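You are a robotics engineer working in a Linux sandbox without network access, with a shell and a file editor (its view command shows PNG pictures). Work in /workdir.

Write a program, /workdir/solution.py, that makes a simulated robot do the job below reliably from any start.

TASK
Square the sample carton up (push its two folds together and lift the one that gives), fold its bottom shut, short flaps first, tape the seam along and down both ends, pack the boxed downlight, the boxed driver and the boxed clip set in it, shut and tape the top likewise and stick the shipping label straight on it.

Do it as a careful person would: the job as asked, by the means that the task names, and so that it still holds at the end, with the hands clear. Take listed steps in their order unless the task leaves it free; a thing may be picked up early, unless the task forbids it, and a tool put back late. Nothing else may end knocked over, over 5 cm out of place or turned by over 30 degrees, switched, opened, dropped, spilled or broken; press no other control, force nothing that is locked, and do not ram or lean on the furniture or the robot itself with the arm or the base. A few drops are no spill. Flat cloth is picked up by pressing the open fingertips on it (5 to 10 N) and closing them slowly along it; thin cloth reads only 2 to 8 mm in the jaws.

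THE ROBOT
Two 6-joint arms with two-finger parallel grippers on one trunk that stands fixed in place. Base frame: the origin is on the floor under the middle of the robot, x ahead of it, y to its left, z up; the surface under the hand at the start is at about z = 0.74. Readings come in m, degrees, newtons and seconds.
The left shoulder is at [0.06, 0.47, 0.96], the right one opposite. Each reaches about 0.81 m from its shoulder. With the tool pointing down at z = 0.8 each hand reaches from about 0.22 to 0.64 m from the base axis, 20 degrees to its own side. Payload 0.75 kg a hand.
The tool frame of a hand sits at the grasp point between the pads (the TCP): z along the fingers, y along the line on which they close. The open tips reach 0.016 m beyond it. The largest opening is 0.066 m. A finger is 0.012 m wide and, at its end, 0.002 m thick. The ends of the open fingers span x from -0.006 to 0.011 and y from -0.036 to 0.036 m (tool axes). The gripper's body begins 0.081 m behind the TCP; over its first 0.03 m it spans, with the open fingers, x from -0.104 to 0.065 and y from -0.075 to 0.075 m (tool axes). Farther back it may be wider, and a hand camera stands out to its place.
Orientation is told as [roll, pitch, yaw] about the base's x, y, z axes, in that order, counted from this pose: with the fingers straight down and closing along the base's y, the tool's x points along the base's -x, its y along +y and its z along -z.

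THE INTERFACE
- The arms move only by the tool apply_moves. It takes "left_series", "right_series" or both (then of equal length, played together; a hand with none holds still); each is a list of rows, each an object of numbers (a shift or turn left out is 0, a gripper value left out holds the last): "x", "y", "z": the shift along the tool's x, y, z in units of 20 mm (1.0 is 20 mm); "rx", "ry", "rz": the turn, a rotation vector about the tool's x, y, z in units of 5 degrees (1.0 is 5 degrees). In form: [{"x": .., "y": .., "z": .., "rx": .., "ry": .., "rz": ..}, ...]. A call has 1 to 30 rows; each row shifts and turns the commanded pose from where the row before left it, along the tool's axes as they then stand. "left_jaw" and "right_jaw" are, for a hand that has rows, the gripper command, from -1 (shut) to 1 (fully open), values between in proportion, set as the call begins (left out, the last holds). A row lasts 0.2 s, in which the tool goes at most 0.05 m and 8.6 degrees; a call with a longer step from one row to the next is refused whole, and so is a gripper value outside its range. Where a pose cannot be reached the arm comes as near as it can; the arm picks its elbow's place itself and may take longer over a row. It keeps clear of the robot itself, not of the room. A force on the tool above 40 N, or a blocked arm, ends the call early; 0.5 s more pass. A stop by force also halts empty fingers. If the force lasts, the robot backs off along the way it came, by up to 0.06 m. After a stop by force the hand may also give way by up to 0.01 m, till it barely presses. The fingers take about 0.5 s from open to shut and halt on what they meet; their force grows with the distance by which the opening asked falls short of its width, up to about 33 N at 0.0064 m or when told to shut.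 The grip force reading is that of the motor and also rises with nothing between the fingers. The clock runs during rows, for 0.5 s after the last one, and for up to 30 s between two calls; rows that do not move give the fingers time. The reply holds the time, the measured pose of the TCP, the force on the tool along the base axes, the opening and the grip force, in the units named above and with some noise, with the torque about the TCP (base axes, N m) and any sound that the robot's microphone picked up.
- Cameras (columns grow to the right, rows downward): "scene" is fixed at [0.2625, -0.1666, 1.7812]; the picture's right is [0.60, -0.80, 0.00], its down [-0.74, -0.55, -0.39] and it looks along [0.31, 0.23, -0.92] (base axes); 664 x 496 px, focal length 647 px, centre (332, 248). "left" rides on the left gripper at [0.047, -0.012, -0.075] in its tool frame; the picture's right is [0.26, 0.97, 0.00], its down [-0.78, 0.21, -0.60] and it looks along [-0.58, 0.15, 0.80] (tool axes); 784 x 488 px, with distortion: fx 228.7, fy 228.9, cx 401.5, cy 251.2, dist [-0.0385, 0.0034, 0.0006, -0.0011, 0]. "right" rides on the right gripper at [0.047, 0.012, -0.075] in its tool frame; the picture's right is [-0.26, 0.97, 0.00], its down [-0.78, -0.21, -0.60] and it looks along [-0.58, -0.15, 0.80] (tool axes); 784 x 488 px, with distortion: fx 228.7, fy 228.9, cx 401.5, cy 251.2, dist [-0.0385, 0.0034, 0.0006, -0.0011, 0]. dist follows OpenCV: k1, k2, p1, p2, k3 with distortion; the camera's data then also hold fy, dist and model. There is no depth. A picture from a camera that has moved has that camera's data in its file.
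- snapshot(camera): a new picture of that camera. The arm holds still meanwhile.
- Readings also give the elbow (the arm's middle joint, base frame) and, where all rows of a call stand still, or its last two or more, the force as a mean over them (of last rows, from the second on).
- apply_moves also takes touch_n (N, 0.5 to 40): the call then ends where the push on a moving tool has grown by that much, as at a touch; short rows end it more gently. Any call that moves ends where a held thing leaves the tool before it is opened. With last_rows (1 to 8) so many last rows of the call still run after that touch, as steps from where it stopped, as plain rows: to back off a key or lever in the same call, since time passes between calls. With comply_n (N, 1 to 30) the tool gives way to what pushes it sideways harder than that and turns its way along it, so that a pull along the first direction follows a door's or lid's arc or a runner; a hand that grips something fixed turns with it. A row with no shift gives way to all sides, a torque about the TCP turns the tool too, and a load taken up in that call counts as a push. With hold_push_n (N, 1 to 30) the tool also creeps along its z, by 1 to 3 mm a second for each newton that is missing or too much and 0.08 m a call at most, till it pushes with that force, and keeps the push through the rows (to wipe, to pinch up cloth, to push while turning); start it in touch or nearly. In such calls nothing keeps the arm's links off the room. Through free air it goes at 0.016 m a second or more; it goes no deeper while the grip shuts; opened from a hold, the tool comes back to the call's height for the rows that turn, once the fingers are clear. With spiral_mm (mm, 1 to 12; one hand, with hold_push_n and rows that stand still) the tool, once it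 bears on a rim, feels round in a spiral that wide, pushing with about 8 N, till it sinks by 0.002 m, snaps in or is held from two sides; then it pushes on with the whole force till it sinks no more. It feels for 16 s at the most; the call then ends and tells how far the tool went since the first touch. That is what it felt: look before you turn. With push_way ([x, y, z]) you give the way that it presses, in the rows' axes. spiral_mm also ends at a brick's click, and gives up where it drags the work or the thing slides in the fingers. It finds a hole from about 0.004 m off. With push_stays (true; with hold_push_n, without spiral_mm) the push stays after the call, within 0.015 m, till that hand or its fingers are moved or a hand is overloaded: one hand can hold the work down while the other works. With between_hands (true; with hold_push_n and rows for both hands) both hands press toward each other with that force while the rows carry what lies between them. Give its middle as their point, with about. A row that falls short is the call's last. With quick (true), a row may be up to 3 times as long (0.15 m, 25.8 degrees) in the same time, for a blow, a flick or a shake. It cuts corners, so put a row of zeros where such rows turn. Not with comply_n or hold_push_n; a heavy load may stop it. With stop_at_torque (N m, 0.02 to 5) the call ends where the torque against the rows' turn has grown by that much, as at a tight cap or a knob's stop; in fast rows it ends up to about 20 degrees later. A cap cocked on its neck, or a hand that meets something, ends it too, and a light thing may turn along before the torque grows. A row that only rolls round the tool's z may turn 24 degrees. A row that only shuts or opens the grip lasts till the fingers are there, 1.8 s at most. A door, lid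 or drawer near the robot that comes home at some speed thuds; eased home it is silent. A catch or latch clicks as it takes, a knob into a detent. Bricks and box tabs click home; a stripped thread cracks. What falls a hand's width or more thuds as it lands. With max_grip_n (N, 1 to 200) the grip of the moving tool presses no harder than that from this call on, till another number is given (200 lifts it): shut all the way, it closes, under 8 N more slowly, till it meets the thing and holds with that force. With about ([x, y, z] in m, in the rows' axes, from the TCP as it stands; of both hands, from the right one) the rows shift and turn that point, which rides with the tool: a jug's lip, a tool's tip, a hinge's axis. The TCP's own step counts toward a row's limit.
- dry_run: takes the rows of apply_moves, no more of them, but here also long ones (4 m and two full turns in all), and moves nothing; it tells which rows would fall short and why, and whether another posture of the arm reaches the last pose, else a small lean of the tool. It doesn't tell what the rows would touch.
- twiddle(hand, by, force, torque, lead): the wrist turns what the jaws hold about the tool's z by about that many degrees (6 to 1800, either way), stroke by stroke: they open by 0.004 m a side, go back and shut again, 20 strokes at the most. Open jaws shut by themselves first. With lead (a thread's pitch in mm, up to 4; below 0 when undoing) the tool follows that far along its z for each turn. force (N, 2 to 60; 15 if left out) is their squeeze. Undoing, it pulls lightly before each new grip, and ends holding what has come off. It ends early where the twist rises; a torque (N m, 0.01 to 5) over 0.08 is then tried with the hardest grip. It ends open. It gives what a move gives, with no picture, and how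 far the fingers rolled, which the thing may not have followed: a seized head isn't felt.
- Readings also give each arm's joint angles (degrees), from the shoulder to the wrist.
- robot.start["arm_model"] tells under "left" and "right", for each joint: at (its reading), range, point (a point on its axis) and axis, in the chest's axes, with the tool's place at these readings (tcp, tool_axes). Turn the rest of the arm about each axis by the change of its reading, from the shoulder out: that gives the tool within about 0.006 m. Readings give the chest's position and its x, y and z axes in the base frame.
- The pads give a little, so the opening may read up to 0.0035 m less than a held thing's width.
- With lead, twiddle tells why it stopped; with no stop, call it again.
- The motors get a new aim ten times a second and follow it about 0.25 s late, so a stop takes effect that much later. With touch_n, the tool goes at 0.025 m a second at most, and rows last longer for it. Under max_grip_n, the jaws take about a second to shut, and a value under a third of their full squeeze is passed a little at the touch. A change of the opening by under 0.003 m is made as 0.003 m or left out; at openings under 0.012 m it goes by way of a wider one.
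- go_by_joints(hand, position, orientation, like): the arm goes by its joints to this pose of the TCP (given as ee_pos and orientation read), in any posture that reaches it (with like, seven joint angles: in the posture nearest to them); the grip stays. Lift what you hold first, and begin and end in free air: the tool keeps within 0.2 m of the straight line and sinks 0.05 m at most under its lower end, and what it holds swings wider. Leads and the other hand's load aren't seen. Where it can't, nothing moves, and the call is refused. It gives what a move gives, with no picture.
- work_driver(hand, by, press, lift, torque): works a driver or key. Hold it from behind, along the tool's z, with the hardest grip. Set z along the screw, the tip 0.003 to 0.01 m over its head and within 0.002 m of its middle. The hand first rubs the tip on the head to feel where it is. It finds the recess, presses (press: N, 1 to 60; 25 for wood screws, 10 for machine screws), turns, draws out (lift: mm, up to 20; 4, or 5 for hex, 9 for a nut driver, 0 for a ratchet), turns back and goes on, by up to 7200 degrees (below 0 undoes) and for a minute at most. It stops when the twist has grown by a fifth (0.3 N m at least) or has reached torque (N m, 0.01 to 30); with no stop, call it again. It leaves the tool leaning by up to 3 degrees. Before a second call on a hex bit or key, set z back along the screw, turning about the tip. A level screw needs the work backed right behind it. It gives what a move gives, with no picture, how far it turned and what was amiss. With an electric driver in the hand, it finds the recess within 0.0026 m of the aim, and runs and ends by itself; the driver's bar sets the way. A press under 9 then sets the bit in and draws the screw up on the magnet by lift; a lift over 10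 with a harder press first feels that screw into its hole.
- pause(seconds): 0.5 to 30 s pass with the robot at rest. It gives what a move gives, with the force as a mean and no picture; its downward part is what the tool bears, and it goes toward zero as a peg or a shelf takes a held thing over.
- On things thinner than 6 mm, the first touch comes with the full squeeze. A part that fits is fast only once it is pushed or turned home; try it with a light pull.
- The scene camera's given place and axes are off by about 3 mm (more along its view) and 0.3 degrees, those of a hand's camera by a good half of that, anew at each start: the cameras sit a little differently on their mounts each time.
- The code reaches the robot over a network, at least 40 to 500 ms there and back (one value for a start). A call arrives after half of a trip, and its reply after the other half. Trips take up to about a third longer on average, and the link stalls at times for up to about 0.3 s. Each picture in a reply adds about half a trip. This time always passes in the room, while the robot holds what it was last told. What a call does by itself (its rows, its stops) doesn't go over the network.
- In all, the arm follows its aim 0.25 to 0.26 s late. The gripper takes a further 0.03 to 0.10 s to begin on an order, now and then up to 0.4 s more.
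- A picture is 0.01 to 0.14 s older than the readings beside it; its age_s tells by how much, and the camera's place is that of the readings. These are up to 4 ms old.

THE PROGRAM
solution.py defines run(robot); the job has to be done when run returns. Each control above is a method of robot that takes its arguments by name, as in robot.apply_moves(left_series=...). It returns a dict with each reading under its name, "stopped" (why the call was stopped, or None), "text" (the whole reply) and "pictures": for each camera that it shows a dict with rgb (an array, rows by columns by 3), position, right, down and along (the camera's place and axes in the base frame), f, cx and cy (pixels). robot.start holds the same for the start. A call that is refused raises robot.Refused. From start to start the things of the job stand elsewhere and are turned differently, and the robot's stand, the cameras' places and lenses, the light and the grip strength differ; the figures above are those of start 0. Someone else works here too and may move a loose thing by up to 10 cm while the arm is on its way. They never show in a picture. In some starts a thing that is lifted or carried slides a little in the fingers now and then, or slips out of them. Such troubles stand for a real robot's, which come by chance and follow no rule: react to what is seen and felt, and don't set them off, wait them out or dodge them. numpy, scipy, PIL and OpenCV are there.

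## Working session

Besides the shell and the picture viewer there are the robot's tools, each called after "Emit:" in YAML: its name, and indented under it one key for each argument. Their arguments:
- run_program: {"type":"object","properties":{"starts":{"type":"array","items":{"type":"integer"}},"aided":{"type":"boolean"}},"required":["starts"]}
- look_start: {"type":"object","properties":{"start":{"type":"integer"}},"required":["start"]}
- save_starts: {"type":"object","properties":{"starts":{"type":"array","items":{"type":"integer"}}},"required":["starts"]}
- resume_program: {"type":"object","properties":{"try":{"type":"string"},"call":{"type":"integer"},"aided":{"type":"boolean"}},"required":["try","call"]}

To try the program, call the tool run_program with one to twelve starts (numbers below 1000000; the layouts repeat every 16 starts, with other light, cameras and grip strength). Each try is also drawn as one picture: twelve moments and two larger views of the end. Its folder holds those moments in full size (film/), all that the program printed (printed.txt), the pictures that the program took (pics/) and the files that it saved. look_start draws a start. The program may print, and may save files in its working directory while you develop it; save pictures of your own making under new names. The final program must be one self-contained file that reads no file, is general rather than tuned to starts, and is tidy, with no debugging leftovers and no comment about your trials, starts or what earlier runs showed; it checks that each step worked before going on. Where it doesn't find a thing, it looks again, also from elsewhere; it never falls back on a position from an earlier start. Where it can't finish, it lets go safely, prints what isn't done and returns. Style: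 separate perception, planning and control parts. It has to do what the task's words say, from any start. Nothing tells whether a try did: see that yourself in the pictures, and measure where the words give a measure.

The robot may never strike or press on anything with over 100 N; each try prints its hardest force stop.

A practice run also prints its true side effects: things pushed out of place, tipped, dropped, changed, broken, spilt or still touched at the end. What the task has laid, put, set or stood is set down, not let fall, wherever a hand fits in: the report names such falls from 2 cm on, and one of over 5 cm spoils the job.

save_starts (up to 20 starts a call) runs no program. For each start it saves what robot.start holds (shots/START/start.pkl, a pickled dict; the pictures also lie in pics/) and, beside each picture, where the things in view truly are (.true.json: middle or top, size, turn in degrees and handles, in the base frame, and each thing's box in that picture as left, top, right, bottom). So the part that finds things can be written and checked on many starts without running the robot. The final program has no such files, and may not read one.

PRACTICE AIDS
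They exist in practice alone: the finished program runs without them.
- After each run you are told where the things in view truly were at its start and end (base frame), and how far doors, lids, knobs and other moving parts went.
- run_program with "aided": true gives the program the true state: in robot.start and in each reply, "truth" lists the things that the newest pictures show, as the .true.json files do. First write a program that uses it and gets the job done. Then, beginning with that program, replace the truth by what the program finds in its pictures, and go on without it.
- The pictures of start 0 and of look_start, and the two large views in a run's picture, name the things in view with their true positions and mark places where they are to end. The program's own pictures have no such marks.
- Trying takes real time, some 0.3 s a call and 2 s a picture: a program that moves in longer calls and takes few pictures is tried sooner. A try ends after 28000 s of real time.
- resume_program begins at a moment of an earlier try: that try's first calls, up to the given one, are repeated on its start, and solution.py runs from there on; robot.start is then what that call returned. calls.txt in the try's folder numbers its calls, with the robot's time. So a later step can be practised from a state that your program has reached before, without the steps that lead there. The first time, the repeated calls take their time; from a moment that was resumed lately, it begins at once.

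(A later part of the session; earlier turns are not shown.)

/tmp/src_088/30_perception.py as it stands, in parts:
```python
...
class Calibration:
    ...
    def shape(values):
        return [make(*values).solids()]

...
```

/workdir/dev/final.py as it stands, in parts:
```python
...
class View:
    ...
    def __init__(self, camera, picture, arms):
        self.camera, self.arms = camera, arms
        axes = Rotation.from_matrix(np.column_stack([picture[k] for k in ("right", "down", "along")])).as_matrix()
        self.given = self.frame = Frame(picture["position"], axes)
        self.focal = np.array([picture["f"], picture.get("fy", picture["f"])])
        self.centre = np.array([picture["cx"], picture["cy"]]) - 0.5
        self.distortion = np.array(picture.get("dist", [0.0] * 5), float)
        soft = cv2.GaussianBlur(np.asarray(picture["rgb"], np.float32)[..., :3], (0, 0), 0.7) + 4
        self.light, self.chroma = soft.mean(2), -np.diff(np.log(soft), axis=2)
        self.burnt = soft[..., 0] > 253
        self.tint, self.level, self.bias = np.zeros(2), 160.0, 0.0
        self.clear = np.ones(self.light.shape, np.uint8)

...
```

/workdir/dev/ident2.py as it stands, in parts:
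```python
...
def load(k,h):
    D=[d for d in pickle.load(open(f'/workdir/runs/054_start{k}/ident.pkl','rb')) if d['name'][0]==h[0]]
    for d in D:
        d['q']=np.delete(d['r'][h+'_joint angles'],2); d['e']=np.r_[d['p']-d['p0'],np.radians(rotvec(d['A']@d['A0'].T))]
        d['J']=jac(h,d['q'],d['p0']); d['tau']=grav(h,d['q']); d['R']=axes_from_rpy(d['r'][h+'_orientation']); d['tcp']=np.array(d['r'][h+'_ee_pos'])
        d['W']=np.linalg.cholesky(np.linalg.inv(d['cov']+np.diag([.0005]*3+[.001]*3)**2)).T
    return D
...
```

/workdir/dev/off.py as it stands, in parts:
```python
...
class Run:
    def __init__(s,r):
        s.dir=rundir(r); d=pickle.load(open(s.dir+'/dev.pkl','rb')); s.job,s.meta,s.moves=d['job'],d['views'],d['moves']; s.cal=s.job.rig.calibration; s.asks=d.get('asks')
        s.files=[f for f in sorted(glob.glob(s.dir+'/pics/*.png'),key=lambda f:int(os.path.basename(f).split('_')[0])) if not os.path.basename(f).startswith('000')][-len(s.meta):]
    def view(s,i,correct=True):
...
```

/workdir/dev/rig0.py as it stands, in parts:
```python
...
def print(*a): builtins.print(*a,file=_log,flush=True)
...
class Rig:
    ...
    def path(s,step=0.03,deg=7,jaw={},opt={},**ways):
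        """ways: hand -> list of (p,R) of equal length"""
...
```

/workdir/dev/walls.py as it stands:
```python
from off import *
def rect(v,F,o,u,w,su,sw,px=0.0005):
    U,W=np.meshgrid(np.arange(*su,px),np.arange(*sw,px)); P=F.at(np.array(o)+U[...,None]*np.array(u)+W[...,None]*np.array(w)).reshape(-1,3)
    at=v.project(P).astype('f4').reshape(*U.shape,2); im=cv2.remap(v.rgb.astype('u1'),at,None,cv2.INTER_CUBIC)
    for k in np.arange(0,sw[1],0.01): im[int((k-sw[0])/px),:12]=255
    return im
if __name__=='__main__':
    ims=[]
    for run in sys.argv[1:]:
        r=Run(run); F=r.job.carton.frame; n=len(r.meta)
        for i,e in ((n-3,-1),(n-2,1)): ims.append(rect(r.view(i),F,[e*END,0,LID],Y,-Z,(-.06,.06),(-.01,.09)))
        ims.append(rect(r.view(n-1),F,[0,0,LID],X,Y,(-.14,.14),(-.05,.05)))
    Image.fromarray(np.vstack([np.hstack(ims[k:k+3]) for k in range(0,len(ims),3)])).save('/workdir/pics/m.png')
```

Emit:
run_program:
  starts: [208,209,210,211,212,213,214,215,216,217,218,219]

```text
start 208: the program ran to its end; ended at 1953 s after 806 calls; force stops 0; side effects: none; picture: runs/105_start208/film.png
truly, at the start (base frame, m): boxed downlight middle [0.659, 0.42, 0.761], turned 134.0 degrees; sample carton inside top [0.43, 0.081, 0.828], turned -90.0 degrees; boxed driver middle [0.39, 0.306, 0.756], turned -176.0 degrees; boxed clip set middle [0.688, 0.228, 0.755], turned -43.0 degrees; shipping label middle [0.71, -0.204, 0.815], turned -90.0 degrees; sample carton back bottom flap middle [0.381, -0.089, 0.752], turned to 0.0 degrees (shut 90.0, open 0.0); sample carton left bottom flap middle [0.385, 0.116, 0.749], turned to 0.0 degrees (shut 90.0, open 0.0); sample carton front bottom flap middle [0.381, 0.081, 0.742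], turned to 0.0 degrees (shut 90.0, open 0.0); sample carton left wall middle [0.475, 0.116, 0.749], turned to 2.0 degrees (shut 90.0, open 0.0); sample carton back wall middle [0.475, -0.089, 0.752], turned to 178.0 degrees (shut 90.0, open 0.0); sample carton left top flap middle [0.565, 0.116, 0.749], turned to 0.0 degrees (shut 90.0, open 0.0); sample carton front top flap middle [0.569, 0.081, 0.742], turned to 0.0 degrees (shut 90.0, open 0.0); sample carton back top flap middle [0.569, -0.089, 0.752], turned to 0.0 degrees (shut 90.0, open 0.0)
truly, at the end (base frame, m): sample carton middle [0.381, -0.117, 0.792], turned 150.0 degrees; shipping label middle [0.4, -0.075, 0.845], turned -120.0 degrees
truly, parts that move: sample carton back bottom flap turns from 90 (shut) to 0 (open) degrees: 0 at the start, -0.5 to 90.4 on the way, 90 at the end; sample carton left bottom flap turns from 90 (shut) to 0 (open) degrees: 0 at the start, 0 to 153.9 on the way, 89.7 at the end; sample carton front bottom flap turns from 90 (shut) to 0 (open) degrees: 0 at the start, 0 to 90.4 on the way, 90 at the end; sample carton left wall turns from 90 (shut) to 0 (open) degrees: 2 at the start, 2 to 135 on the way, 87.9 at the end; sample carton back wall turns from 90 (shut) to 0 (open) degrees: 178 at the start, 45 to 178 on the way, 92.1 at the end; sample carton left top flap turns from 90 (shut) to 0 (open) degrees: 0 at the start, 0 to 123.2 on the way, 89.8 at the end; sample carton front top flap turns from 90 (shut) to 0 (open) degrees: 0 at the start, -2 to 90.3 on the way, 90.1 at the end; sample carton back top flap turns from 90 (shut) to 0 (open) degrees: 0 at the start, -1.9 to 90.3 on the way, 89.9 at the end
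The carton is packed, taped and labelled.

start 209: the program ran to its end; ended at 1754 s after 845 calls; force stops 1, the hardest at 51 N; side effects: none; picture: runs/105_start209/film.png
truly, at the start (base frame, m): sample carton middle [0.471, 0.014, 0.742], turned -125.0 degrees; boxed downlight middle [0.457, 0.383, 0.761], turned -96.0 degrees; sample carton inside top [0.434, 0.04, 0.828], turned -125.0 degrees; boxed driver middle [0.34, 0.224, 0.756], turned 52.0 degrees; boxed clip set middle [0.237, 0.282, 0.755], turned -101.0 degrees; shipping label middle [0.686, -0.228, 0.815], turned -74.0 degrees; sample carton back bottom flap middle [0.296, -0.071, 0.752], turned to 0.0 degrees (shut 90.0, open 0.0); sample carton left bottom flap middle [0.417, 0.094, 0.749], turned to 0.0 degrees (shut 90.0, open 0.0); sample carton back wall middle [0.373, -0.125, 0.752], turned to 178.0 degrees (shut 90.0, open 0.0); sample carton front bottom flap middle [0.394, 0.068, 0.742], turned to 0.0 degrees (shut 90.0, open 0.0); sample carton left wall middle [0.491, 0.043, 0.749], turned to 2.0 degrees (shut 90.0, open 0.0); sample carton back top flap middle [0.45, -0.179, 0.752], turned to 0.0 degrees (shut 90.0, open 0.0); sample carton front top flap middle [0.547, -0.04, 0.742], turned to 0.0 degrees (shut 90.0, open 0.0); leaflet middle [0.756, 0.128, 0.873], turned -89.0 degrees; sample carton left top flap middle [0.564, -0.009, 0.749], turned to 0.0 degrees (shut 90.0, open 0.0)
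truly, at the end (base frame, m): sample carton middle [0.344, -0.118, 0.792], turned 151.0 degrees; shipping label middle [0.362, -0.074, 0.845], turned -119.0 degrees; red tape gun middle [0.449, -0.433, 0.769], turned -6.0 degrees
truly, parts that move: sample carton back bottom flap turns from 90 (shut) to 0 (open) degrees: 0 at the start, -0.1 to 90.4 on the way, 89.7 at the end; sample carton left bottom flap turns from 90 (shut) to 0 (open) degrees: 0 at the start, 0 to 154.5 on the way, 89.7 at the end; sample carton back wall turns from 90 (shut) to 0 (open) degrees: 178 at the start, 45 to 178 on the way, 92.1 at the end; sample carton front bottom flap turns from 90 (shut) to 0 (open) degrees: 0 at the start, -0.2 to 90.4 on the way, 90 at the end; sample carton left wall turns from 90 (shut) to 0 (open) degrees: 2 at the start, 2 to 135 on the way, 87.9 at the end; sample carton back top flap turns from 90 (shut) to 0 (open) degrees: 0 at the start, -2.3 to 90.3 on the way, 89.9 at the end; sample carton front top flap turns from 90 (shut) to 0 (open) degrees: 0 at the start, -3.9 to 90.3 on the way, 90.1 at the end; sample carton left top flap turns from 90 (shut) to 0 (open) degrees: 0 at the start, 0 to 124.4 on the way, 89.8 at the end
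Trouble: a move was stopped: stopped in row 5 (left hand): the force on the tool passed its limit at 51 N (the readings are from after the stop); the commanded pose is now the measured one
The carton is packed, taped and labelled.

start 210: the program ran to its end; ended at 1759 s after 864 calls; force stops 0; side effects: none; picture: runs/105_start210/film.png
truly, at the start (base frame, m): sample carton middle [0.375, -0.019, 0.742], turned -90.0 degrees; boxed downlight middle [0.459, 0.278, 0.761], turned -105.0 degrees; sample carton inside top [0.33, -0.019, 0.828], turned -90.0 degrees; boxed driver middle [0.582, -0.021, 0.756], turned 45.0 degrees; boxed clip set middle [0.221, 0.209, 0.755], turned -92.0 degrees; shipping label middle [0.61, -0.304, 0.815], turned -90.0 degrees; sample carton left wall middle [0.375, 0.016, 0.749], turned to 2.0 degrees (shut 90.0, open 0.0); sample carton left top flap middle [0.465, 0.016, 0.749], turned to 0.0 degrees (shut 90.0, open 0.0); sample carton back bottom flap middle [0.281, -0.189, 0.752], turned to 0.0 degrees (shut 90.0, open 0.0); sample carton back wall middle [0.375, -0.189, 0.752], turned to 178.0 degrees (shut 90.0, open 0.0); sample carton left bottom flap middle [0.285, 0.016, 0.749], turned to 0.0 degrees (shut 90.0, open 0.0); sample carton front top flap middle [0.469, -0.019, 0.742], turned to 0.0 degrees (shut 90.0, open 0.0); sample carton front bottom flap middle [0.281, -0.019, 0.742], turned to 0.0 degrees (shut 90.0, open 0.0); sample carton back top flap middle [0.469, -0.189, 0.752], turned to 0.0 degrees (shut 90.0, open 0.0); leaflet middle [0.764, 0.056, 0.873], turned -90.0 degrees; red tape gun middle [0.399, -0.457, 0.769], turned 5.0 degrees
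truly, at the end (base frame, m): sample carton middle [0.347, -0.119, 0.792], turned 150.0 degrees; shipping label middle [0.364, -0.076, 0.845], turned -119.0 degrees; red tape gun middle [0.396, -0.454, 0.769], turned 8.0 degrees
truly, parts that move: sample carton left wall turns from 90 (shut) to 0 (open) degrees: 2 at the start, 2 to 135 on the way, 87.8 at the end; sample carton left top flap turns from 90 (shut) to 0 (open) degrees: 0 at the start, 0 to 121.7 on the way, 89.9 at the end; sample carton back bottom flap turns from 90 (shut) to 0 (open) degrees: 0 at the start, -0.2 to 90.4 on the way, 89.9 at the end; sample carton back wall turns from 90 (shut) to 0 (open) degrees: 178 at the start, 45 to 178 on the way, 92.2 at the end; sample carton left bottom flap turns from 90 (shut) to 0 (open) degrees: 0 at the start, 0 to 154 on the way, 89.7 at the end; sample carton front top flap turns from 90 (shut) to 0 (open) degrees: 0 at the start, -2.7 to 90.3 on the way, 90.2 at the end; sample carton front bottom flap turns from 90 (shut) to 0 (open) degrees: 0 at the start, -0.2 to 90.4 on the way, 90 at the end; sample carton back top flap turns from 90 (shut) to 0 (open) degrees: 0 at the start, -4.5 to 90.3 on the way, 89.9 at the end
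The carton is packed, taped and labelled.

start 211: the program ran to its end; ended at 1707 s after 807 calls; force stops 0; side effects: none; picture: runs/105_start211/film.png
truly, at the start (base frame, m): sample carton middle [0.375, -0.019, 0.742], turned -90.0 degrees; boxed downlight middle [0.511, 0.307, 0.761], turned -18.0 degrees; sample carton inside top [0.33, -0.019, 0.828], turned -90.0 degrees; boxed driver middle [0.406, 0.17, 0.756], turned 120.0 degrees; boxed clip set middle [0.256, 0.273, 0.755], turned -83.0 degrees; shipping label middle [0.61, -0.304, 0.815], turned -90.0 degrees; sample carton back wall middle [0.375, -0.189, 0.752], turned to 178.0 degrees (shut 90.0, open 0.0); sample carton front bottom flap middle [0.281, -0.019, 0.742], turned to 0.0 degrees (shut 90.0, open 0.0); sample carton left wall middle [0.375, 0.016, 0.749], turned to 2.0 degrees (shut 90.0, open 0.0); sample carton back bottom flap middle [0.281, -0.189, 0.752], turned to 0.0 degrees (shut 90.0, open 0.0); sample carton left bottom flap middle [0.285, 0.016, 0.749], turned to 0.0 degrees (shut 90.0, open 0.0); sample carton front top flap middle [0.469, -0.019, 0.742], turned to 0.0 degrees (shut 90.0, open 0.0); sample carton left top flap middle [0.465, 0.016, 0.749], turned to 0.0 degrees (shut 90.0, open 0.0); sample carton back top flap middle [0.469, -0.189, 0.752], turned to 0.0 degrees (shut 90.0, open 0.0); label feeder middle [0.636, -0.304, 0.777], turned -90.0 degrees; red tape gun middle [0.399, -0.457, 0.769], turned 5.0 degrees
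truly, at the end (base frame, m): sample carton middle [0.347, -0.119, 0.792], turned 150.0 degrees; shipping label middle [0.369, -0.078, 0.845], turned -120.0 degrees; red tape gun middle [0.403, -0.454, 0.769], turned 5.0 degrees
truly, parts that move: sample carton back wall turns from 90 (shut) to 0 (open) degrees: 178 at the start, 45 to 178 on the way, 92.1 at the end; sample carton front bottom flap turns from 90 (shut) to 0 (open) degrees: 0 at the start, -0.5 to 90.4 on the way, 90 at the end; sample carton left wall turns from 90 (shut) to 0 (open) degrees: 2 at the start, 2 to 135 on the way, 87.9 at the end; sample carton back bottom flap turns from 90 (shut) to 0 (open) degrees: 0 at the start, 0 to 90.4 on the way, 89.8 at the end; sample carton left bottom flap turns from 90 (shut) to 0 (open) degrees: 0 at the start, 0 to 153.9 on the way, 89.7 at the end; sample carton front top flap turns from 90 (shut) to 0 (open) degrees: 0 at the start, -3.4 to 90.3 on the way, 90.1 at the end; sample carton left top flap turns from 90 (shut) to 0 (open) degrees: 0 at the start, 0 to 124.4 on the way, 89.8 at the end; sample carton back top flap turns from 90 (shut) to 0 (open) degrees: 0 at the start, -0.8 to 90.3 on the way, 89.9 at the end
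The carton is packed, taped and labelled.

start 212: the program ran to its end; ended at 1831 s after 886 calls; force stops 0; side effects: none; picture: runs/105_start212/film.png
truly, at the start (base frame, m): sample carton middle [0.394, -0.026, 0.742], turned -96.0 degrees; boxed downlight middle [0.493, 0.248, 0.761], turned -69.0 degrees; sample carton inside top [0.35, -0.021, 0.828], turned -96.0 degrees; boxed driver middle [0.589, 0.053, 0.756], turned 93.0 degrees; boxed clip set middle [0.275, 0.23, 0.755], turned 177.0 degrees; shipping label middle [0.584, -0.246, 0.815], turned -89.0 degrees; sample carton back bottom flap middle [0.282, -0.184, 0.752], turned to 0.0 degrees (shut 90.0, open 0.0); sample carton back wall middle [0.376, -0.195, 0.752], turned to 178.0 degrees (shut 90.0, open 0.0); sample carton front bottom flap middle [0.301, -0.016, 0.742], turned to 0.0 degrees (shut 90.0, open 0.0); sample carton left bottom flap middle [0.308, 0.019, 0.749], turned to 0.0 degrees (shut 90.0, open 0.0); sample carton left wall middle [0.398, 0.009, 0.749], turned to 2.0 degrees (shut 90.0, open 0.0); sample carton back top flap middle [0.469, -0.205, 0.752], turned to 0.0 degrees (shut 90.0, open 0.0); sample carton front top flap middle [0.487, -0.036, 0.742], turned to 0.0 degrees (shut 90.0, open 0.0); sample carton left top flap middle [0.487, 0.0, 0.749], turned to 0.0 degrees (shut 90.0, open 0.0); label feeder middle [0.61, -0.245, 0.777], turned -89.0 degrees; red tape gun middle [0.457, -0.438, 0.769], turned 6.0 degrees
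truly, at the end (base frame, m): sample carton middle [0.342, -0.122, 0.792], turned 151.0 degrees; shipping label middle [0.36, -0.077, 0.845], turned -120.0 degrees; red tape gun middle [0.45, -0.439, 0.769], turned 3.0 degrees
truly, parts that move: sample carton back bottom flap turns from 90 (shut) to 0 (open) degrees: 0 at the start, -0.2 to 90.4 on the way, 90 at the end; sample carton back wall turns from 90 (shut) to 0 (open) degrees: 178 at the start, 45 to 178 on the way, 92.2 at the end; sample carton front bottom flap turns from 90 (shut) to 0 (open) degrees: 0 at the start, -0.3 to 90.4 on the way, 90 at the end; sample carton left bottom flap turns from 90 (shut) to 0 (open) degrees: 0 at the start, 0 to 154.5 on the way, 89.7 at the end; sample carton left wall turns from 90 (shut) to 0 (open) degrees: 2 at the start, 2 to 135 on the way, 87.8 at the end; sample carton back top flap turns from 90 (shut) to 0 (open) degrees: 0 at the start, -3.5 to 90.3 on the way, 89.9 at the end; sample carton front top flap turns from 90 (shut) to 0 (open) degrees: 0 at the start, -3.1 to 90.3 on the way, 90.1 at the end; sample carton left top flap turns from 90 (shut) to 0 (open) degrees: 0 at the start, 0 to 123.1 on the way, 89.9 at the end
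Trouble: the driver has been moved
The carton is packed, taped and labelled.

start 213: the program ran to its end; ended at 1746 s after 852 calls; force stops 0; side effects: none; picture: runs/105_start213/film.png
truly, at the start (base frame, m): sample carton middle [0.375, 0.131, 0.742], turned -90.0 degrees; boxed downlight middle [0.588, 0.186, 0.761], turned -106.0 degrees; sample carton inside top [0.33, 0.131, 0.828], turned -90.0 degrees; boxed driver middle [0.493, 0.364, 0.756], turned 97.0 degrees; boxed clip set middle [0.281, 0.358, 0.755], turned -4.0 degrees; shipping label middle [0.61, -0.154, 0.815], turned -90.0 degrees; sample carton back bottom flap middle [0.281, -0.039, 0.752], turned to 0.0 degrees (shut 90.0, open 0.0); sample carton back wall middle [0.375, -0.039, 0.752], turned to 178.0 degrees (shut 90.0, open 0.0); sample carton front bottom flap middle [0.281, 0.131, 0.742], turned to 0.0 degrees (shut 90.0, open 0.0); sample carton left bottom flap middle [0.285, 0.166, 0.749], turned to 0.0 degrees (shut 90.0, open 0.0); sample carton left wall middle [0.375, 0.166, 0.749], turned to 2.0 degrees (shut 90.0, open 0.0); sample carton back top flap middle [0.469, -0.039, 0.752], turned to 0.0 degrees (shut 90.0, open 0.0); sample carton front top flap middle [0.469, 0.131, 0.742], turned to 0.0 degrees (shut 90.0, open 0.0); sample carton left top flap middle [0.465, 0.166, 0.749], turned to 0.0 degrees (shut 90.0, open 0.0); red tape gun middle [0.399, -0.307, 0.769], turned 5.0 degrees; label feeder middle [0.636, -0.154, 0.777], turned -90.0 degrees
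truly, at the end (base frame, m): sample carton middle [0.346, -0.066, 0.792], turned 151.0 degrees; shipping label middle [0.365, -0.023, 0.845], turned -120.0 degrees; red tape gun middle [0.397, -0.305, 0.769], turned 6.0 degrees
truly, parts that move: sample carton back bottom flap turns from 90 (shut) to 0 (open) degrees: 0 at the start, -0.2 to 90.4 on the way, 89.8 at the end; sample carton back wall turns from 90 (shut) to 0 (open) degrees: 178 at the start, 45 to 178 on the way, 92.2 at the end; sample carton front bottom flap turns from 90 (shut) to 0 (open) degrees: 0 at the start, -0.4 to 90.4 on the way, 90 at the end; sample carton left bottom flap turns from 90 (shut) to 0 (open) degrees: 0 at the start, 0 to 153.5 on the way, 89.7 at the end; sample carton left wall turns from 90 (shut) to 0 (open) degrees: 2 at the start, 2 to 135 on the way, 87.8 at the end; sample carton back top flap turns from 90 (shut) to 0 (open) degrees: 0 at the start, -3.1 to 90.3 on the way, 89.9 at the end; sample carton front top flap turns from 90 (shut) to 0 (open) degrees: 0 at the start, -1.7 to 90.3 on the way, 90.1 at the end; sample carton left top flap turns from 90 (shut) to 0 (open) degrees: 0 at the start, 0 to 122.4 on the way, 89.9 at the end
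The carton is packed, taped and labelled.

start 214: the program ran to its end; ended at 1844 s after 882 calls; force stops 0; side effects: none; picture: runs/105_start214/film.png
truly, at the start (base frame, m): sample carton middle [0.425, -0.069, 0.742], turned -90.0 degrees; boxed downlight middle [0.558, 0.236, 0.761], turned 100.0 degrees; sample carton inside top [0.38, -0.069, 0.828], turned -90.0 degrees; boxed driver middle [0.455, 0.196, 0.756], turned -94.0 degrees; boxed clip set middle [0.348, 0.267, 0.755], turned -172.0 degrees; shipping label middle [0.66, -0.354, 0.815], turned -90.0 degrees; sample carton back wall middle [0.425, -0.239, 0.752], turned to 178.0 degrees (shut 90.0, open 0.0); sample carton back bottom flap middle [0.331, -0.239, 0.752], turned to 0.0 degrees (shut 90.0, open 0.0); sample carton front bottom flap middle [0.331, -0.069, 0.742], turned to 0.0 degrees (shut 90.0, open 0.0); sample carton left bottom flap middle [0.335, -0.034, 0.749], turned to 0.0 degrees (shut 90.0, open 0.0); sample carton left wall middle [0.425, -0.034, 0.749], turned to 2.0 degrees (shut 90.0, open 0.0); sample carton back top flap middle [0.519, -0.239, 0.752], turned to 0.0 degrees (shut 90.0, open 0.0); sample carton front top flap middle [0.519, -0.069, 0.742], turned to 0.0 degrees (shut 90.0, open 0.0); sample carton left top flap middle [0.515, -0.034, 0.749], turned to 0.0 degrees (shut 90.0, open 0.0); red tape gun middle [0.449, -0.507, 0.769], turned 5.0 degrees; label feeder middle [0.686, -0.354, 0.777], turned -90.0 degrees
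truly, at the end (base frame, m): sample carton middle [0.35, -0.119, 0.792], turned 151.0 degrees; shipping label middle [0.371, -0.076, 0.845], turned -119.0 degrees; red tape gun middle [0.446, -0.495, 0.769], turned 0.0 degrees
truly, parts that move: sample carton back wall turns from 90 (shut) to 0 (open) degrees: 178 at the start, 45 to 178 on the way, 92.2 at the end; sample carton back bottom flap turns from 90 (shut) to 0 (open) degrees: 0 at the start, -0.4 to 90.4 on the way, 89.7 at the end; sample carton front bottom flap turns from 90 (shut) to 0 (open) degrees: 0 at the start, -0.4 to 90.4 on the way, 90 at the end; sample carton left bottom flap turns from 90 (shut) to 0 (open) degrees: 0 at the start, 0 to 153.2 on the way, 89.7 at the end; sample carton left wall turns from 90 (shut) to 0 (open) degrees: 2 at the start, 2 to 135 on the way, 87.8 at the end; sample carton back top flap turns from 90 (shut) to 0 (open) degrees: 0 at the start, -4.5 to 90.3 on the way, 89.9 at the end; sample carton front top flap turns from 90 (shut) to 0 (open) degrees: 0 at the start, -2.9 to 90.3 on the way, 90.1 at the end; sample carton left top flap turns from 90 (shut) to 0 (open) degrees: 0 at the start, 0 to 123.4 on the way, 89.8 at the end
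The carton is packed, taped and labelled.

start 215: the program ran to its end; ended at 1779 s after 856 calls; force stops 0; side effects: none; picture: runs/105_start215/film.png
truly, at the start (base frame, m): sample carton middle [0.407, -0.105, 0.742], turned -85.0 degrees; boxed downlight middle [0.489, 0.127, 0.761], turned 63.0 degrees; sample carton inside top [0.362, -0.109, 0.828], turned -85.0 degrees; boxed driver middle [0.293, 0.184, 0.756], turned -12.0 degrees; boxed clip set middle [0.301, 0.083, 0.755], turned -99.0 degrees; shipping label middle [0.67, -0.392, 0.815], turned -99.0 degrees; sample carton left wall middle [0.404, -0.07, 0.749], turned to 2.0 degrees (shut 90.0, open 0.0); sample carton left bottom flap middle [0.314, -0.078, 0.749], turned to 0.0 degrees (shut 90.0, open 0.0); sample carton back bottom flap middle [0.327, -0.283, 0.752], turned to 0.0 degrees (shut 90.0, open 0.0); sample carton back wall middle [0.421, -0.275, 0.752], turned to 178.0 degrees (shut 90.0, open 0.0); sample carton front bottom flap middle [0.313, -0.113, 0.742], turned to 0.0 degrees (shut 90.0, open 0.0); sample carton left top flap middle [0.493, -0.063, 0.749], turned to 0.0 degrees (shut 90.0, open 0.0); sample carton back top flap middle [0.514, -0.267, 0.752], turned to 0.0 degrees (shut 90.0, open 0.0); sample carton front top flap middle [0.5, -0.098, 0.742], turned to 0.0 degrees (shut 90.0, open 0.0); leaflet middle [0.739, -0.026, 0.873], turned -94.0 degrees
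truly, at the end (base frame, m): sample carton middle [0.351, -0.12, 0.792], turned 150.0 degrees; shipping label middle [0.369, -0.077, 0.845], turned -120.0 degrees; red tape gun middle [0.375, -0.59, 0.769], turned 15.0 degrees
truly, parts that move: sample carton left wall turns from 90 (shut) to 0 (open) degrees: 2 at the start, 2 to 135 on the way, 87.9 at the end; sample carton left bottom flap turns from 90 (shut) to 0 (open) degrees: 0 at the start, 0 to 154.6 on the way, 89.7 at the end; sample carton back bottom flap turns from 90 (shut) to 0 (open) degrees: 0 at the start, -0.1 to 90.4 on the way, 90 at the end; sample carton back wall turns from 90 (shut) to 0 (open) degrees: 178 at the start, 45 to 178 on the way, 92.2 at the end; sample carton front bottom flap turns from 90 (shut) to 0 (open) degrees: 0 at the start, 0 to 90.4 on the way, 90 at the end; sample carton left top flap turns from 90 (shut) to 0 (open) degrees: 0 at the start, 0 to 123 on the way, 89.9 at the end; sample carton back top flap turns from 90 (shut) to 0 (open) degrees: 0 at the start, -3.7 to 90.3 on the way, 89.9 at the end; sample carton front top flap turns from 90 (shut) to 0 (open) degrees: 0 at the start, -3 to 90.3 on the way, 90.1 at the end
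Trouble: the clip set is not in the hand
The carton is packed, taped and labelled.

start 216: the program ran to its end; ended at 1899 s after 878 calls; force stops 0; side effects: none; picture: runs/105_start216/film.png
truly, at the start (base frame, m): sample carton middle [0.391, -0.049, 0.742], turned -79.0 degrees; boxed downlight middle [0.553, 0.284, 0.761], turned 2.0 degrees; sample carton inside top [0.347, -0.058, 0.828], turned -79.0 degrees; boxed driver middle [0.575, 0.043, 0.756], turned -52.0 degrees; boxed clip set middle [0.278, 0.346, 0.755], turned -19.0 degrees; shipping label middle [0.628, -0.265, 0.815], turned -97.0 degrees; sample carton back bottom flap middle [0.33, -0.234, 0.752], turned to 0.0 degrees (shut 90.0, open 0.0); sample carton front bottom flap middle [0.299, -0.067, 0.742], turned to 0.0 degrees (shut 90.0, open 0.0); sample carton back wall middle [0.423, -0.216, 0.752], turned to 178.0 degrees (shut 90.0, open 0.0); sample carton left bottom flap middle [0.296, -0.032, 0.749], turned to 0.0 degrees (shut 90.0, open 0.0); sample carton left wall middle [0.385, -0.015, 0.749], turned to 2.0 degrees (shut 90.0, open 0.0); sample carton back top flap middle [0.515, -0.199, 0.752], turned to 0.0 degrees (shut 90.0, open 0.0); sample carton front top flap middle [0.483, -0.032, 0.742], turned to 0.0 degrees (shut 90.0, open 0.0); sample carton left top flap middle [0.473, 0.002, 0.749], turned to 0.0 degrees (shut 90.0, open 0.0); label feeder middle [0.653, -0.268, 0.777], turned -97.0 degrees
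truly, at the end (base frame, m): sample carton middle [0.349, -0.117, 0.792], turned 150.0 degrees; shipping label middle [0.366, -0.072, 0.845], turned -120.0 degrees; red tape gun middle [0.49, -0.484, 0.769], turned -8.0 degrees
truly, parts that move: sample carton back bottom flap turns from 90 (shut) to 0 (open) degrees: 0 at the start, -0.3 to 90.4 on the way, 90 at the end; sample carton front bottom flap turns from 90 (shut) to 0 (open) degrees: 0 at the start, -0.1 to 90.4 on the way, 90 at the end; sample carton back wall turns from 90 (shut) to 0 (open) degrees: 178 at the start, 45 to 178 on the way, 92.2 at the end; sample carton left bottom flap turns from 90 (shut) to 0 (open) degrees: 0 at the start, 0 to 153.9 on the way, 89.7 at the end; sample carton left wall turns from 90 (shut) to 0 (open) degrees: 2 at the start, 2 to 135 on the way, 87.8 at the end; sample carton back top flap turns from 90 (shut) to 0 (open) degrees: 0 at the start, -2.6 to 90.3 on the way, 89.9 at the end; sample carton front top flap turns from 90 (shut) to 0 (open) degrees: 0 at the start, -2.3 to 90.3 on the way, 90.1 at the end; sample carton left top flap turns from 90 (shut) to 0 (open) degrees: 0 at the start, 0 to 120.8 on the way, 89.9 at the end
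Trouble: a move was stopped: stopped in row 14 (right hand): the held thing left the tool; the commanded pose is now the measured one
Trouble: the left hand is held up by something
The carton is packed, taped and labelled.

start 217: the program ran to its end; ended at 1923 s after 934 calls; force stops 0; side effects: none; picture: runs/105_start217/film.png
truly, at the start (base frame, m): sample carton middle [0.375, -0.019, 0.742], turned -90.0 degrees; boxed downlight middle [0.545, 0.195, 0.761], turned -158.0 degrees; sample carton inside top [0.33, -0.019, 0.828], turned -90.0 degrees; boxed driver middle [0.396, 0.333, 0.756], turned -171.0 degrees; boxed clip set middle [0.391, 0.218, 0.755], turned 64.0 degrees; shipping label middle [0.61, -0.304, 0.815], turned -90.0 degrees; sample carton left bottom flap middle [0.285, 0.016, 0.749], turned to 0.0 degrees (shut 90.0, open 0.0); sample carton left wall middle [0.375, 0.016, 0.749], turned to 2.0 degrees (shut 90.0, open 0.0); sample carton front bottom flap middle [0.281, -0.019, 0.742], turned to 0.0 degrees (shut 90.0, open 0.0); sample carton left top flap middle [0.465, 0.016, 0.749], turned to 0.0 degrees (shut 90.0, open 0.0); sample carton back bottom flap middle [0.281, -0.189, 0.752], turned to 0.0 degrees (shut 90.0, open 0.0); sample carton front top flap middle [0.469, -0.019, 0.742], turned to 0.0 degrees (shut 90.0, open 0.0); sample carton back wall middle [0.375, -0.189, 0.752], turned to 178.0 degrees (shut 90.0, open 0.0); sample carton back top flap middle [0.469, -0.189, 0.752], turned to 0.0 degrees (shut 90.0, open 0.0)
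truly, at the end (base frame, m): sample carton middle [0.345, -0.117, 0.792], turned 150.0 degrees; shipping label middle [0.365, -0.075, 0.845], turned -121.0 degrees; red tape gun middle [0.394, -0.455, 0.769], turned 6.0 degrees
truly, parts that move: sample carton left bottom flap turns from 90 (shut) to 0 (open) degrees: 0 at the start, 0 to 153.7 on the way, 89.7 at the end; sample carton left wall turns from 90 (shut) to 0 (open) degrees: 2 at the start, 2 to 135 on the way, 87.9 at the end; sample carton front bottom flap turns from 90 (shut) to 0 (open) degrees: 0 at the start, -0.2 to 90.4 on the way, 90 at the end; sample carton left top flap turns from 90 (shut) to 0 (open) degrees: 0 at the start, 0 to 124.4 on the way, 89.9 at the end; sample carton back bottom flap turns from 90 (shut) to 0 (open) degrees: 0 at the start, -0.3 to 90.4 on the way, 90 at the end; sample carton front top flap turns from 90 (shut) to 0 (open) degrees: 0 at the start, -3.2 to 90.3 on the way, 90.1 at the end; sample carton back wall turns from 90 (shut) to 0 (open) degrees: 178 at the start, 45 to 178 on the way, 92.1 at the end; sample carton back top flap turns from 90 (shut) to 0 (open) degrees: 0 at the start, -1.1 to 90.3 on the way, 89.9 at the end
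The carton is packed, taped and labelled.

start 218: the program ran to its end; ended at 2079 s after 1013 calls; force stops 0; side effects: none; picture: runs/105_start218/film.png
truly, at the start (base frame, m): sample carton middle [0.474, -0.017, 0.742], turned -97.0 degrees; boxed downlight middle [0.457, 0.318, 0.761], turned -152.0 degrees; sample carton inside top [0.43, -0.012, 0.828], turned -97.0 degrees; boxed driver middle [0.287, 0.178, 0.756], turned -74.0 degrees; boxed clip set middle [0.296, 0.343, 0.755], turned 62.0 degrees; shipping label middle [0.635, -0.248, 0.815], turned -100.0 degrees; sample carton back bottom flap middle [0.361, -0.175, 0.752], turned to 0.0 degrees (shut 90.0, open 0.0); sample carton front bottom flap middle [0.381, -0.006, 0.742], turned to 0.0 degrees (shut 90.0, open 0.0); sample carton left bottom flap middle [0.389, 0.028, 0.749], turned to 0.0 degrees (shut 90.0, open 0.0); sample carton back wall middle [0.454, -0.186, 0.752], turned to 178.0 degrees (shut 90.0, open 0.0); sample carton left wall middle [0.478, 0.018, 0.749], turned to 2.0 degrees (shut 90.0, open 0.0); sample carton back top flap middle [0.547, -0.197, 0.752], turned to 0.0 degrees (shut 90.0, open 0.0); sample carton front top flap middle [0.567, -0.028, 0.742], turned to 0.0 degrees (shut 90.0, open 0.0); sample carton left top flap middle [0.567, 0.007, 0.749], turned to 0.0 degrees (shut 90.0, open 0.0); leaflet middle [0.764, 0.056, 0.873], turned -90.0 degrees; label feeder middle [0.661, -0.252, 0.777], turned -100.0 degrees
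truly, at the end (base frame, m): sample carton middle [0.348, -0.117, 0.792], turned 150.0 degrees; shipping label middle [0.369, -0.077, 0.845], turned -120.0 degrees
truly, parts that move: sample carton back bottom flap turns from 90 (shut) to 0 (open) degrees: 0 at the start, -0.1 to 90.4 on the way, 89.8 at the end; sample carton front bottom flap turns from 90 (shut) to 0 (open) degrees: 0 at the start, -0.5 to 90.4 on the way, 90 at the end; sample carton left bottom flap turns from 90 (shut) to 0 (open) degrees: 0 at the start, 0 to 153.5 on the way, 89.8 at the end; sample carton back wall turns from 90 (shut) to 0 (open) degrees: 178 at the start, 45 to 178 on the way, 92 at the end; sample carton left wall turns from 90 (shut) to 0 (open) degrees: 2 at the start, 2 to 135 on the way, 88 at the end; sample carton back top flap turns from 90 (shut) to 0 (open) degrees: 0 at the start, -3.7 to 90.3 on the way, 89.9 at the end; sample carton front top flap turns from 90 (shut) to 0 (open) degrees: 0 at the start, -2.7 to 90.3 on the way, 90.1 at the end; sample carton left top flap turns from 90 (shut) to 0 (open) degrees: 0 at the start, 0 to 123.7 on the way, 89.8 at the end
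Trouble: a move was stopped: stopped in row 9 (left hand): the held thing left the tool; the commanded pose is now the measured one
The carton is packed, taped and labelled.

start 219: the program ran to its end; ended at 1825 s after 811 calls; force stops 0; side effects: none; picture: runs/105_start219/film.png
truly, at the start (base frame, m): sample carton middle [0.378, 0.009, 0.742], turned -102.0 degrees; boxed downlight middle [0.495, 0.324, 0.761], turned -60.0 degrees; sample carton inside top [0.334, 0.018, 0.828], turned -102.0 degrees; boxed driver middle [0.305, 0.422, 0.756], turned 6.0 degrees; boxed clip set middle [0.321, 0.292, 0.755], turned -37.0 degrees; shipping label middle [0.66, -0.255, 0.815], turned -91.0 degrees; sample carton back wall middle [0.343, -0.158, 0.752], turned to 178.0 degrees (shut 90.0, open 0.0); sample carton back bottom flap middle [0.251, -0.138, 0.752], turned to 0.0 degrees (shut 90.0, open 0.0); sample carton back top flap middle [0.434, -0.177, 0.752], turned to 0.0 degrees (shut 90.0, open 0.0); sample carton left wall middle [0.385, 0.043, 0.749], turned to 2.0 degrees (shut 90.0, open 0.0); sample carton front bottom flap middle [0.286, 0.028, 0.742], turned to 0.0 degrees (shut 90.0, open 0.0); sample carton left bottom flap middle [0.297, 0.062, 0.749], turned to 0.0 degrees (shut 90.0, open 0.0); sample carton front top flap middle [0.469, -0.011, 0.742], turned to 0.0 degrees (shut 90.0, open 0.0); sample carton left top flap middle [0.473, 0.025, 0.749], turned to 0.0 degrees (shut 90.0, open 0.0); red tape gun middle [0.428, -0.428, 0.769], turned -16.0 degrees
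truly, at the end (base frame, m): sample carton middle [0.341, -0.117, 0.792], turned 150.0 degrees; shipping label middle [0.361, -0.075, 0.845], turned -119.0 degrees; red tape gun middle [0.429, -0.42, 0.769], turned -14.0 degrees
truly, parts that move: sample carton back wall turns from 90 (shut) to 0 (open) degrees: 178 at the start, 45 to 178 on the way, 91.9 at the end; sample carton back bottom flap turns from 90 (shut) to 0 (open) degrees: 0 at the start, -0.4 to 90.4 on the way, 89.8 at the end; sample carton back top flap turns from 90 (shut) to 0 (open) degrees: 0 at the start, -3 to 90.3 on the way, 89.9 at the end; sample carton left wall turns from 90 (shut) to 0 (open) degrees: 2 at the start, 2 to 135 on the way, 88.1 at the end; sample carton front bottom flap turns from 90 (shut) to 0 (open) degrees: 0 at the start, -0.2 to 90.4 on the way, 90 at the end; sample carton left bottom flap turns from 90 (shut) to 0 (open) degrees: 0 at the start, 0 to 153.1 on the way, 89.7 at the end; sample carton front top flap turns from 90 (shut) to 0 (open) degrees: 0 at the start, -2.5 to 90.3 on the way, 90.1 at the end; sample carton left top flap turns from 90 (shut) to 0 (open) degrees: 0 at the start, 0 to 121.2 on the way, 89.8 at the end
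Trouble: the clip set is not in the hand
The carton is packed, taped and labelled.
```

```bash
cd /workdir; ls runs/105_start209 runs/105_start209/film; ls runs/105_start209/pics | tail -30 | tr '\n' ' '; head -5 runs/105_start209/calls.txt | cut -c1-250; cat dev/seams.py | head -30
```

```text
runs/105_start209:
calls.txt
film
film.png
pics
printed.txt
solution.py

runs/105_start209/film:
00_0s.png
01_192s.png
02_651s.png
03_927s.png
04_1021s.png
05_1093s.png
06_1413s.png
07_1460s.png
08_1537s.png
09_1598s.png
10_1752s.png
11_1754s.png
825_left.json 825_left.png 826_right.json 826_right.png 835_scene.json 835_scene.png 836_left.json 836_left.png 842_scene.json 842_scene.png 843_left.json 843_left.png 879_scene.json 879_scene.png 880_left.json 880_left.png 881_right.json 881_right.png 882_scene.json 882_scene.png 883_left.json 883_left.png 884_right.json 884_right.png 885_scene.json 885_scene.png 886_left.json 886_left.png 887_right.json 887_right.png 1 0.1 s snapshot
2 2.1 s go_by_joints
3 4.6 s go_by_joints
4 6.2 s pause
5 6.3 s snapshot
"""seams.py RUN:call,... : rectified walls/top from the views of see_seam"""
from walls import *
def views_at(r,call):
    i=[k for k,m in enumerate(r.meta) if m['call']<=call][-1]; V=[r.view(k) for k in range(i-6,i+1)]
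    m=[v.meta for v in V if v.meta['cp'] is not None][-1]; o,R,_=m['cp']; th=m['ang'].get('th',90); c=o+R@np.array([0,-0.085*cos(th),0.00175+0.085*sin(th)])
    C=upright_carton(*c[:2],SEAM+wrap(bearing(R[:,1])-SEAM,180),90,[90]*4,c[2]<0.83)
    return V,C
if __name__=='__main__':
    rows=[]
    for a in sys.argv[1:]:
        run,call=a.split(':'); V,C=views_at(Run(run),int(call)); F=C.frame
        rows.append(np.hstack([np.pad(rect(V[k],F,[e*END,0,LID],Y,-Z,(-.05,.05),(-.01,.075),0.0007),((0,4),(0,4),(0,0))) for k,e in ((3,-1),(4,-1),(1,1),(5,1),(6,1))]))
    Image.fromarray(np.vstack(rows)).save('/workdir/pics/m.png')
```

View /workdir/runs/105_start216/film.png

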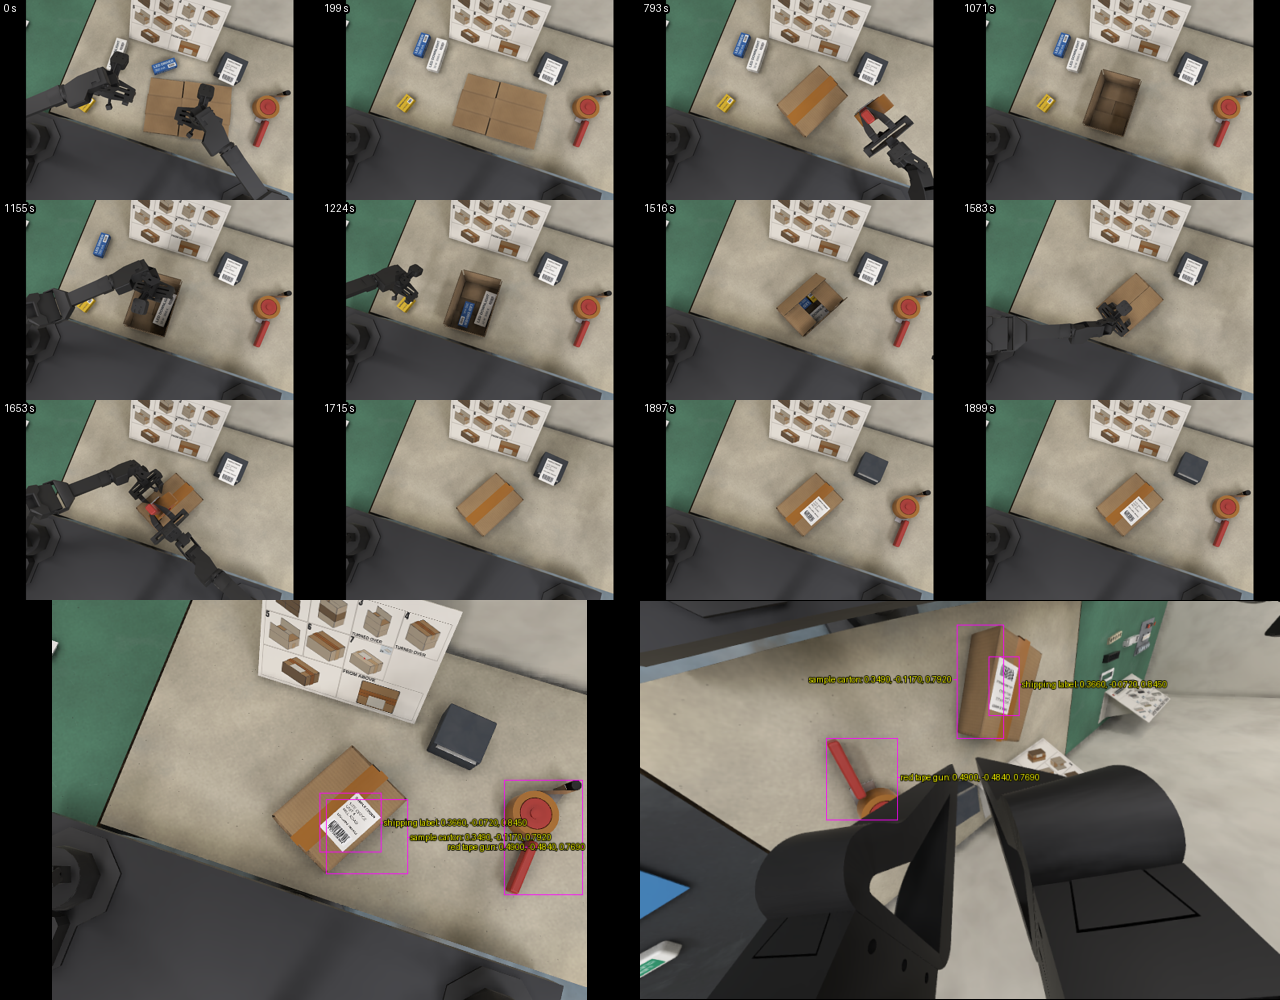

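```bash
cd /workdir; sed -n '/^def plan_end_views/,$p' dev/src/47_plan_tape.py; sed -n '/^def looking/,/^def /p' dev/src/40_planning.py | head -20
cat > dev/ends.py <<'E'
"""ends.py RUN start,start,... : the hands' views of both ends after each taping, from an unaided run"""
import sys,glob,os,json,numpy as np,cv2
from PIL import Image
def pics(d):
    F=sorted(glob.glob(d+'/pics/*.png'),key=lambda f:int(os.path.basename(f).split('_')[0]))
    return [(f,os.path.basename(f)[:-4].split('_')[1],json.load(open(f[:-4]+'.json'))) for f in F]
def ends(d):
    P=pics(d); out=[]
    for i in range(len(P)-4):
        q=P[i:i+4]
        if [c for _,c,_ in q]==['right','right','left','left'] and all(abs(j['position'][2]-0.99)<0.035 for _,_,j in q): out.append(q)
    return out
def cut(f,j,W=150,H=120,at=(400,215)):
    im=np.array(Image.open(f))[...,:3]; r=np.array(j['right']); dn=np.array(j['down'])
    ang=np.degrees(np.arctan2(r[2],-dn[2]))
    M=cv2.getRotationMatrix2D(at,-ang,1.3); M[:,2]+=np.array([W/2,H/2])-at
    return cv2.warpAffine(im,M,(W,H),flags=cv2.INTER_CUBIC)
if __name__=='__main__':
    rows=[]
    for s in sys.argv[2].split(','):
        E=ends('/workdir/runs/%s_start%s'%(sys.argv[1],s)); print(s,[os.path.basename(q[0][0]) for q in E])
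        at=eval(sys.argv[3]) if len(sys.argv)>3 else (400,215)
        row=[np.pad(cut(f,j,at=at),((0,3),(0,3+8*(k==3)),(0,0))) for q in E for k,(f,_,j) in enumerate(q)]
        if row:
            row=np.hstack(row).copy(); cv2.putText(row,s,(2,14),0,0.5,(255,255,0),1); rows.append(row)
    w=max(r.shape[1] for r in rows)
    Image.fromarray(np.vstack([np.pad(r,((0,0),(0,w-r.shape[1]),(0,0))) for r in rows])).save('/workdir/pics/m.png')
E
python3 dev/ends.py 105 208,209,210,211,212,213,214,215,216,217,218,219
```

```text
def plan_end_views(carton, end):
    """Poses from which the hand at that end of the seam sees the tape on the wall and on the top."""
    eyes = [carton.frame.at([end * out, -end * aside, LID + up])
            for out, aside, up in ((0.26, 0.17, 0.15), (0.24, 0.07, 0.14))]
    return [peering(eye, carton.frame.at([end * END, 0.0, LID]), 120 + 45 * end) for eye in eyes]
208 ['772_right.png']
209 ['807_right.png']
210 ['827_right.png']
211 ['775_right.png']
212 ['853_right.png']
213 ['818_right.png']
214 ['844_right.png']
215 ['826_right.png']
216 ['844_right.png']
217 ['904_right.png']
218 ['863_right.png', '978_right.png']
219 ['778_right.png']
```

```bash
cd /workdir; sed -i "s/all(abs(j\['position'\]\[2\]-0.99)<0.035 for _,_,j in q)/any(all(abs(j['position'][2]-z)<0.03 for _,_,j in q) for z in (0.99,1.07))/" dev/ends.py; python3 dev/ends.py 105 208,209,210,211,212,213,214,215,216,217,218,219; sed -n '/^def peering/,/^def /p' dev/src/40_planning.py | head -14
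```

```text
208 ['772_right.png']
209 ['424_right.png', '807_right.png']
210 ['463_right.png', '827_right.png']
211 ['408_right.png', '775_right.png']
212 ['471_right.png', '853_right.png']
213 ['420_right.png', '818_right.png']
214 ['460_right.png', '844_right.png']
215 ['474_right.png', '826_right.png']
216 ['460_right.png', '844_right.png']
217 ['420_right.png', '549_right.png', '904_right.png']
218 ['466_right.png', '863_right.png', '978_right.png']
219 ['416_right.png', '778_right.png']
def peering(eye, target, side):
    """The fingertip's frame with which the hand's camera, standing out to one side, sees the target."""
    axes = axes_along(np.asarray(target) - eye, level(side)) @ turn(Y, 12)
    return Frame(eye - axes @ CAMERA_PLACE, axes) @ FINGERTIP


def calibration_tour(hand, target):
```

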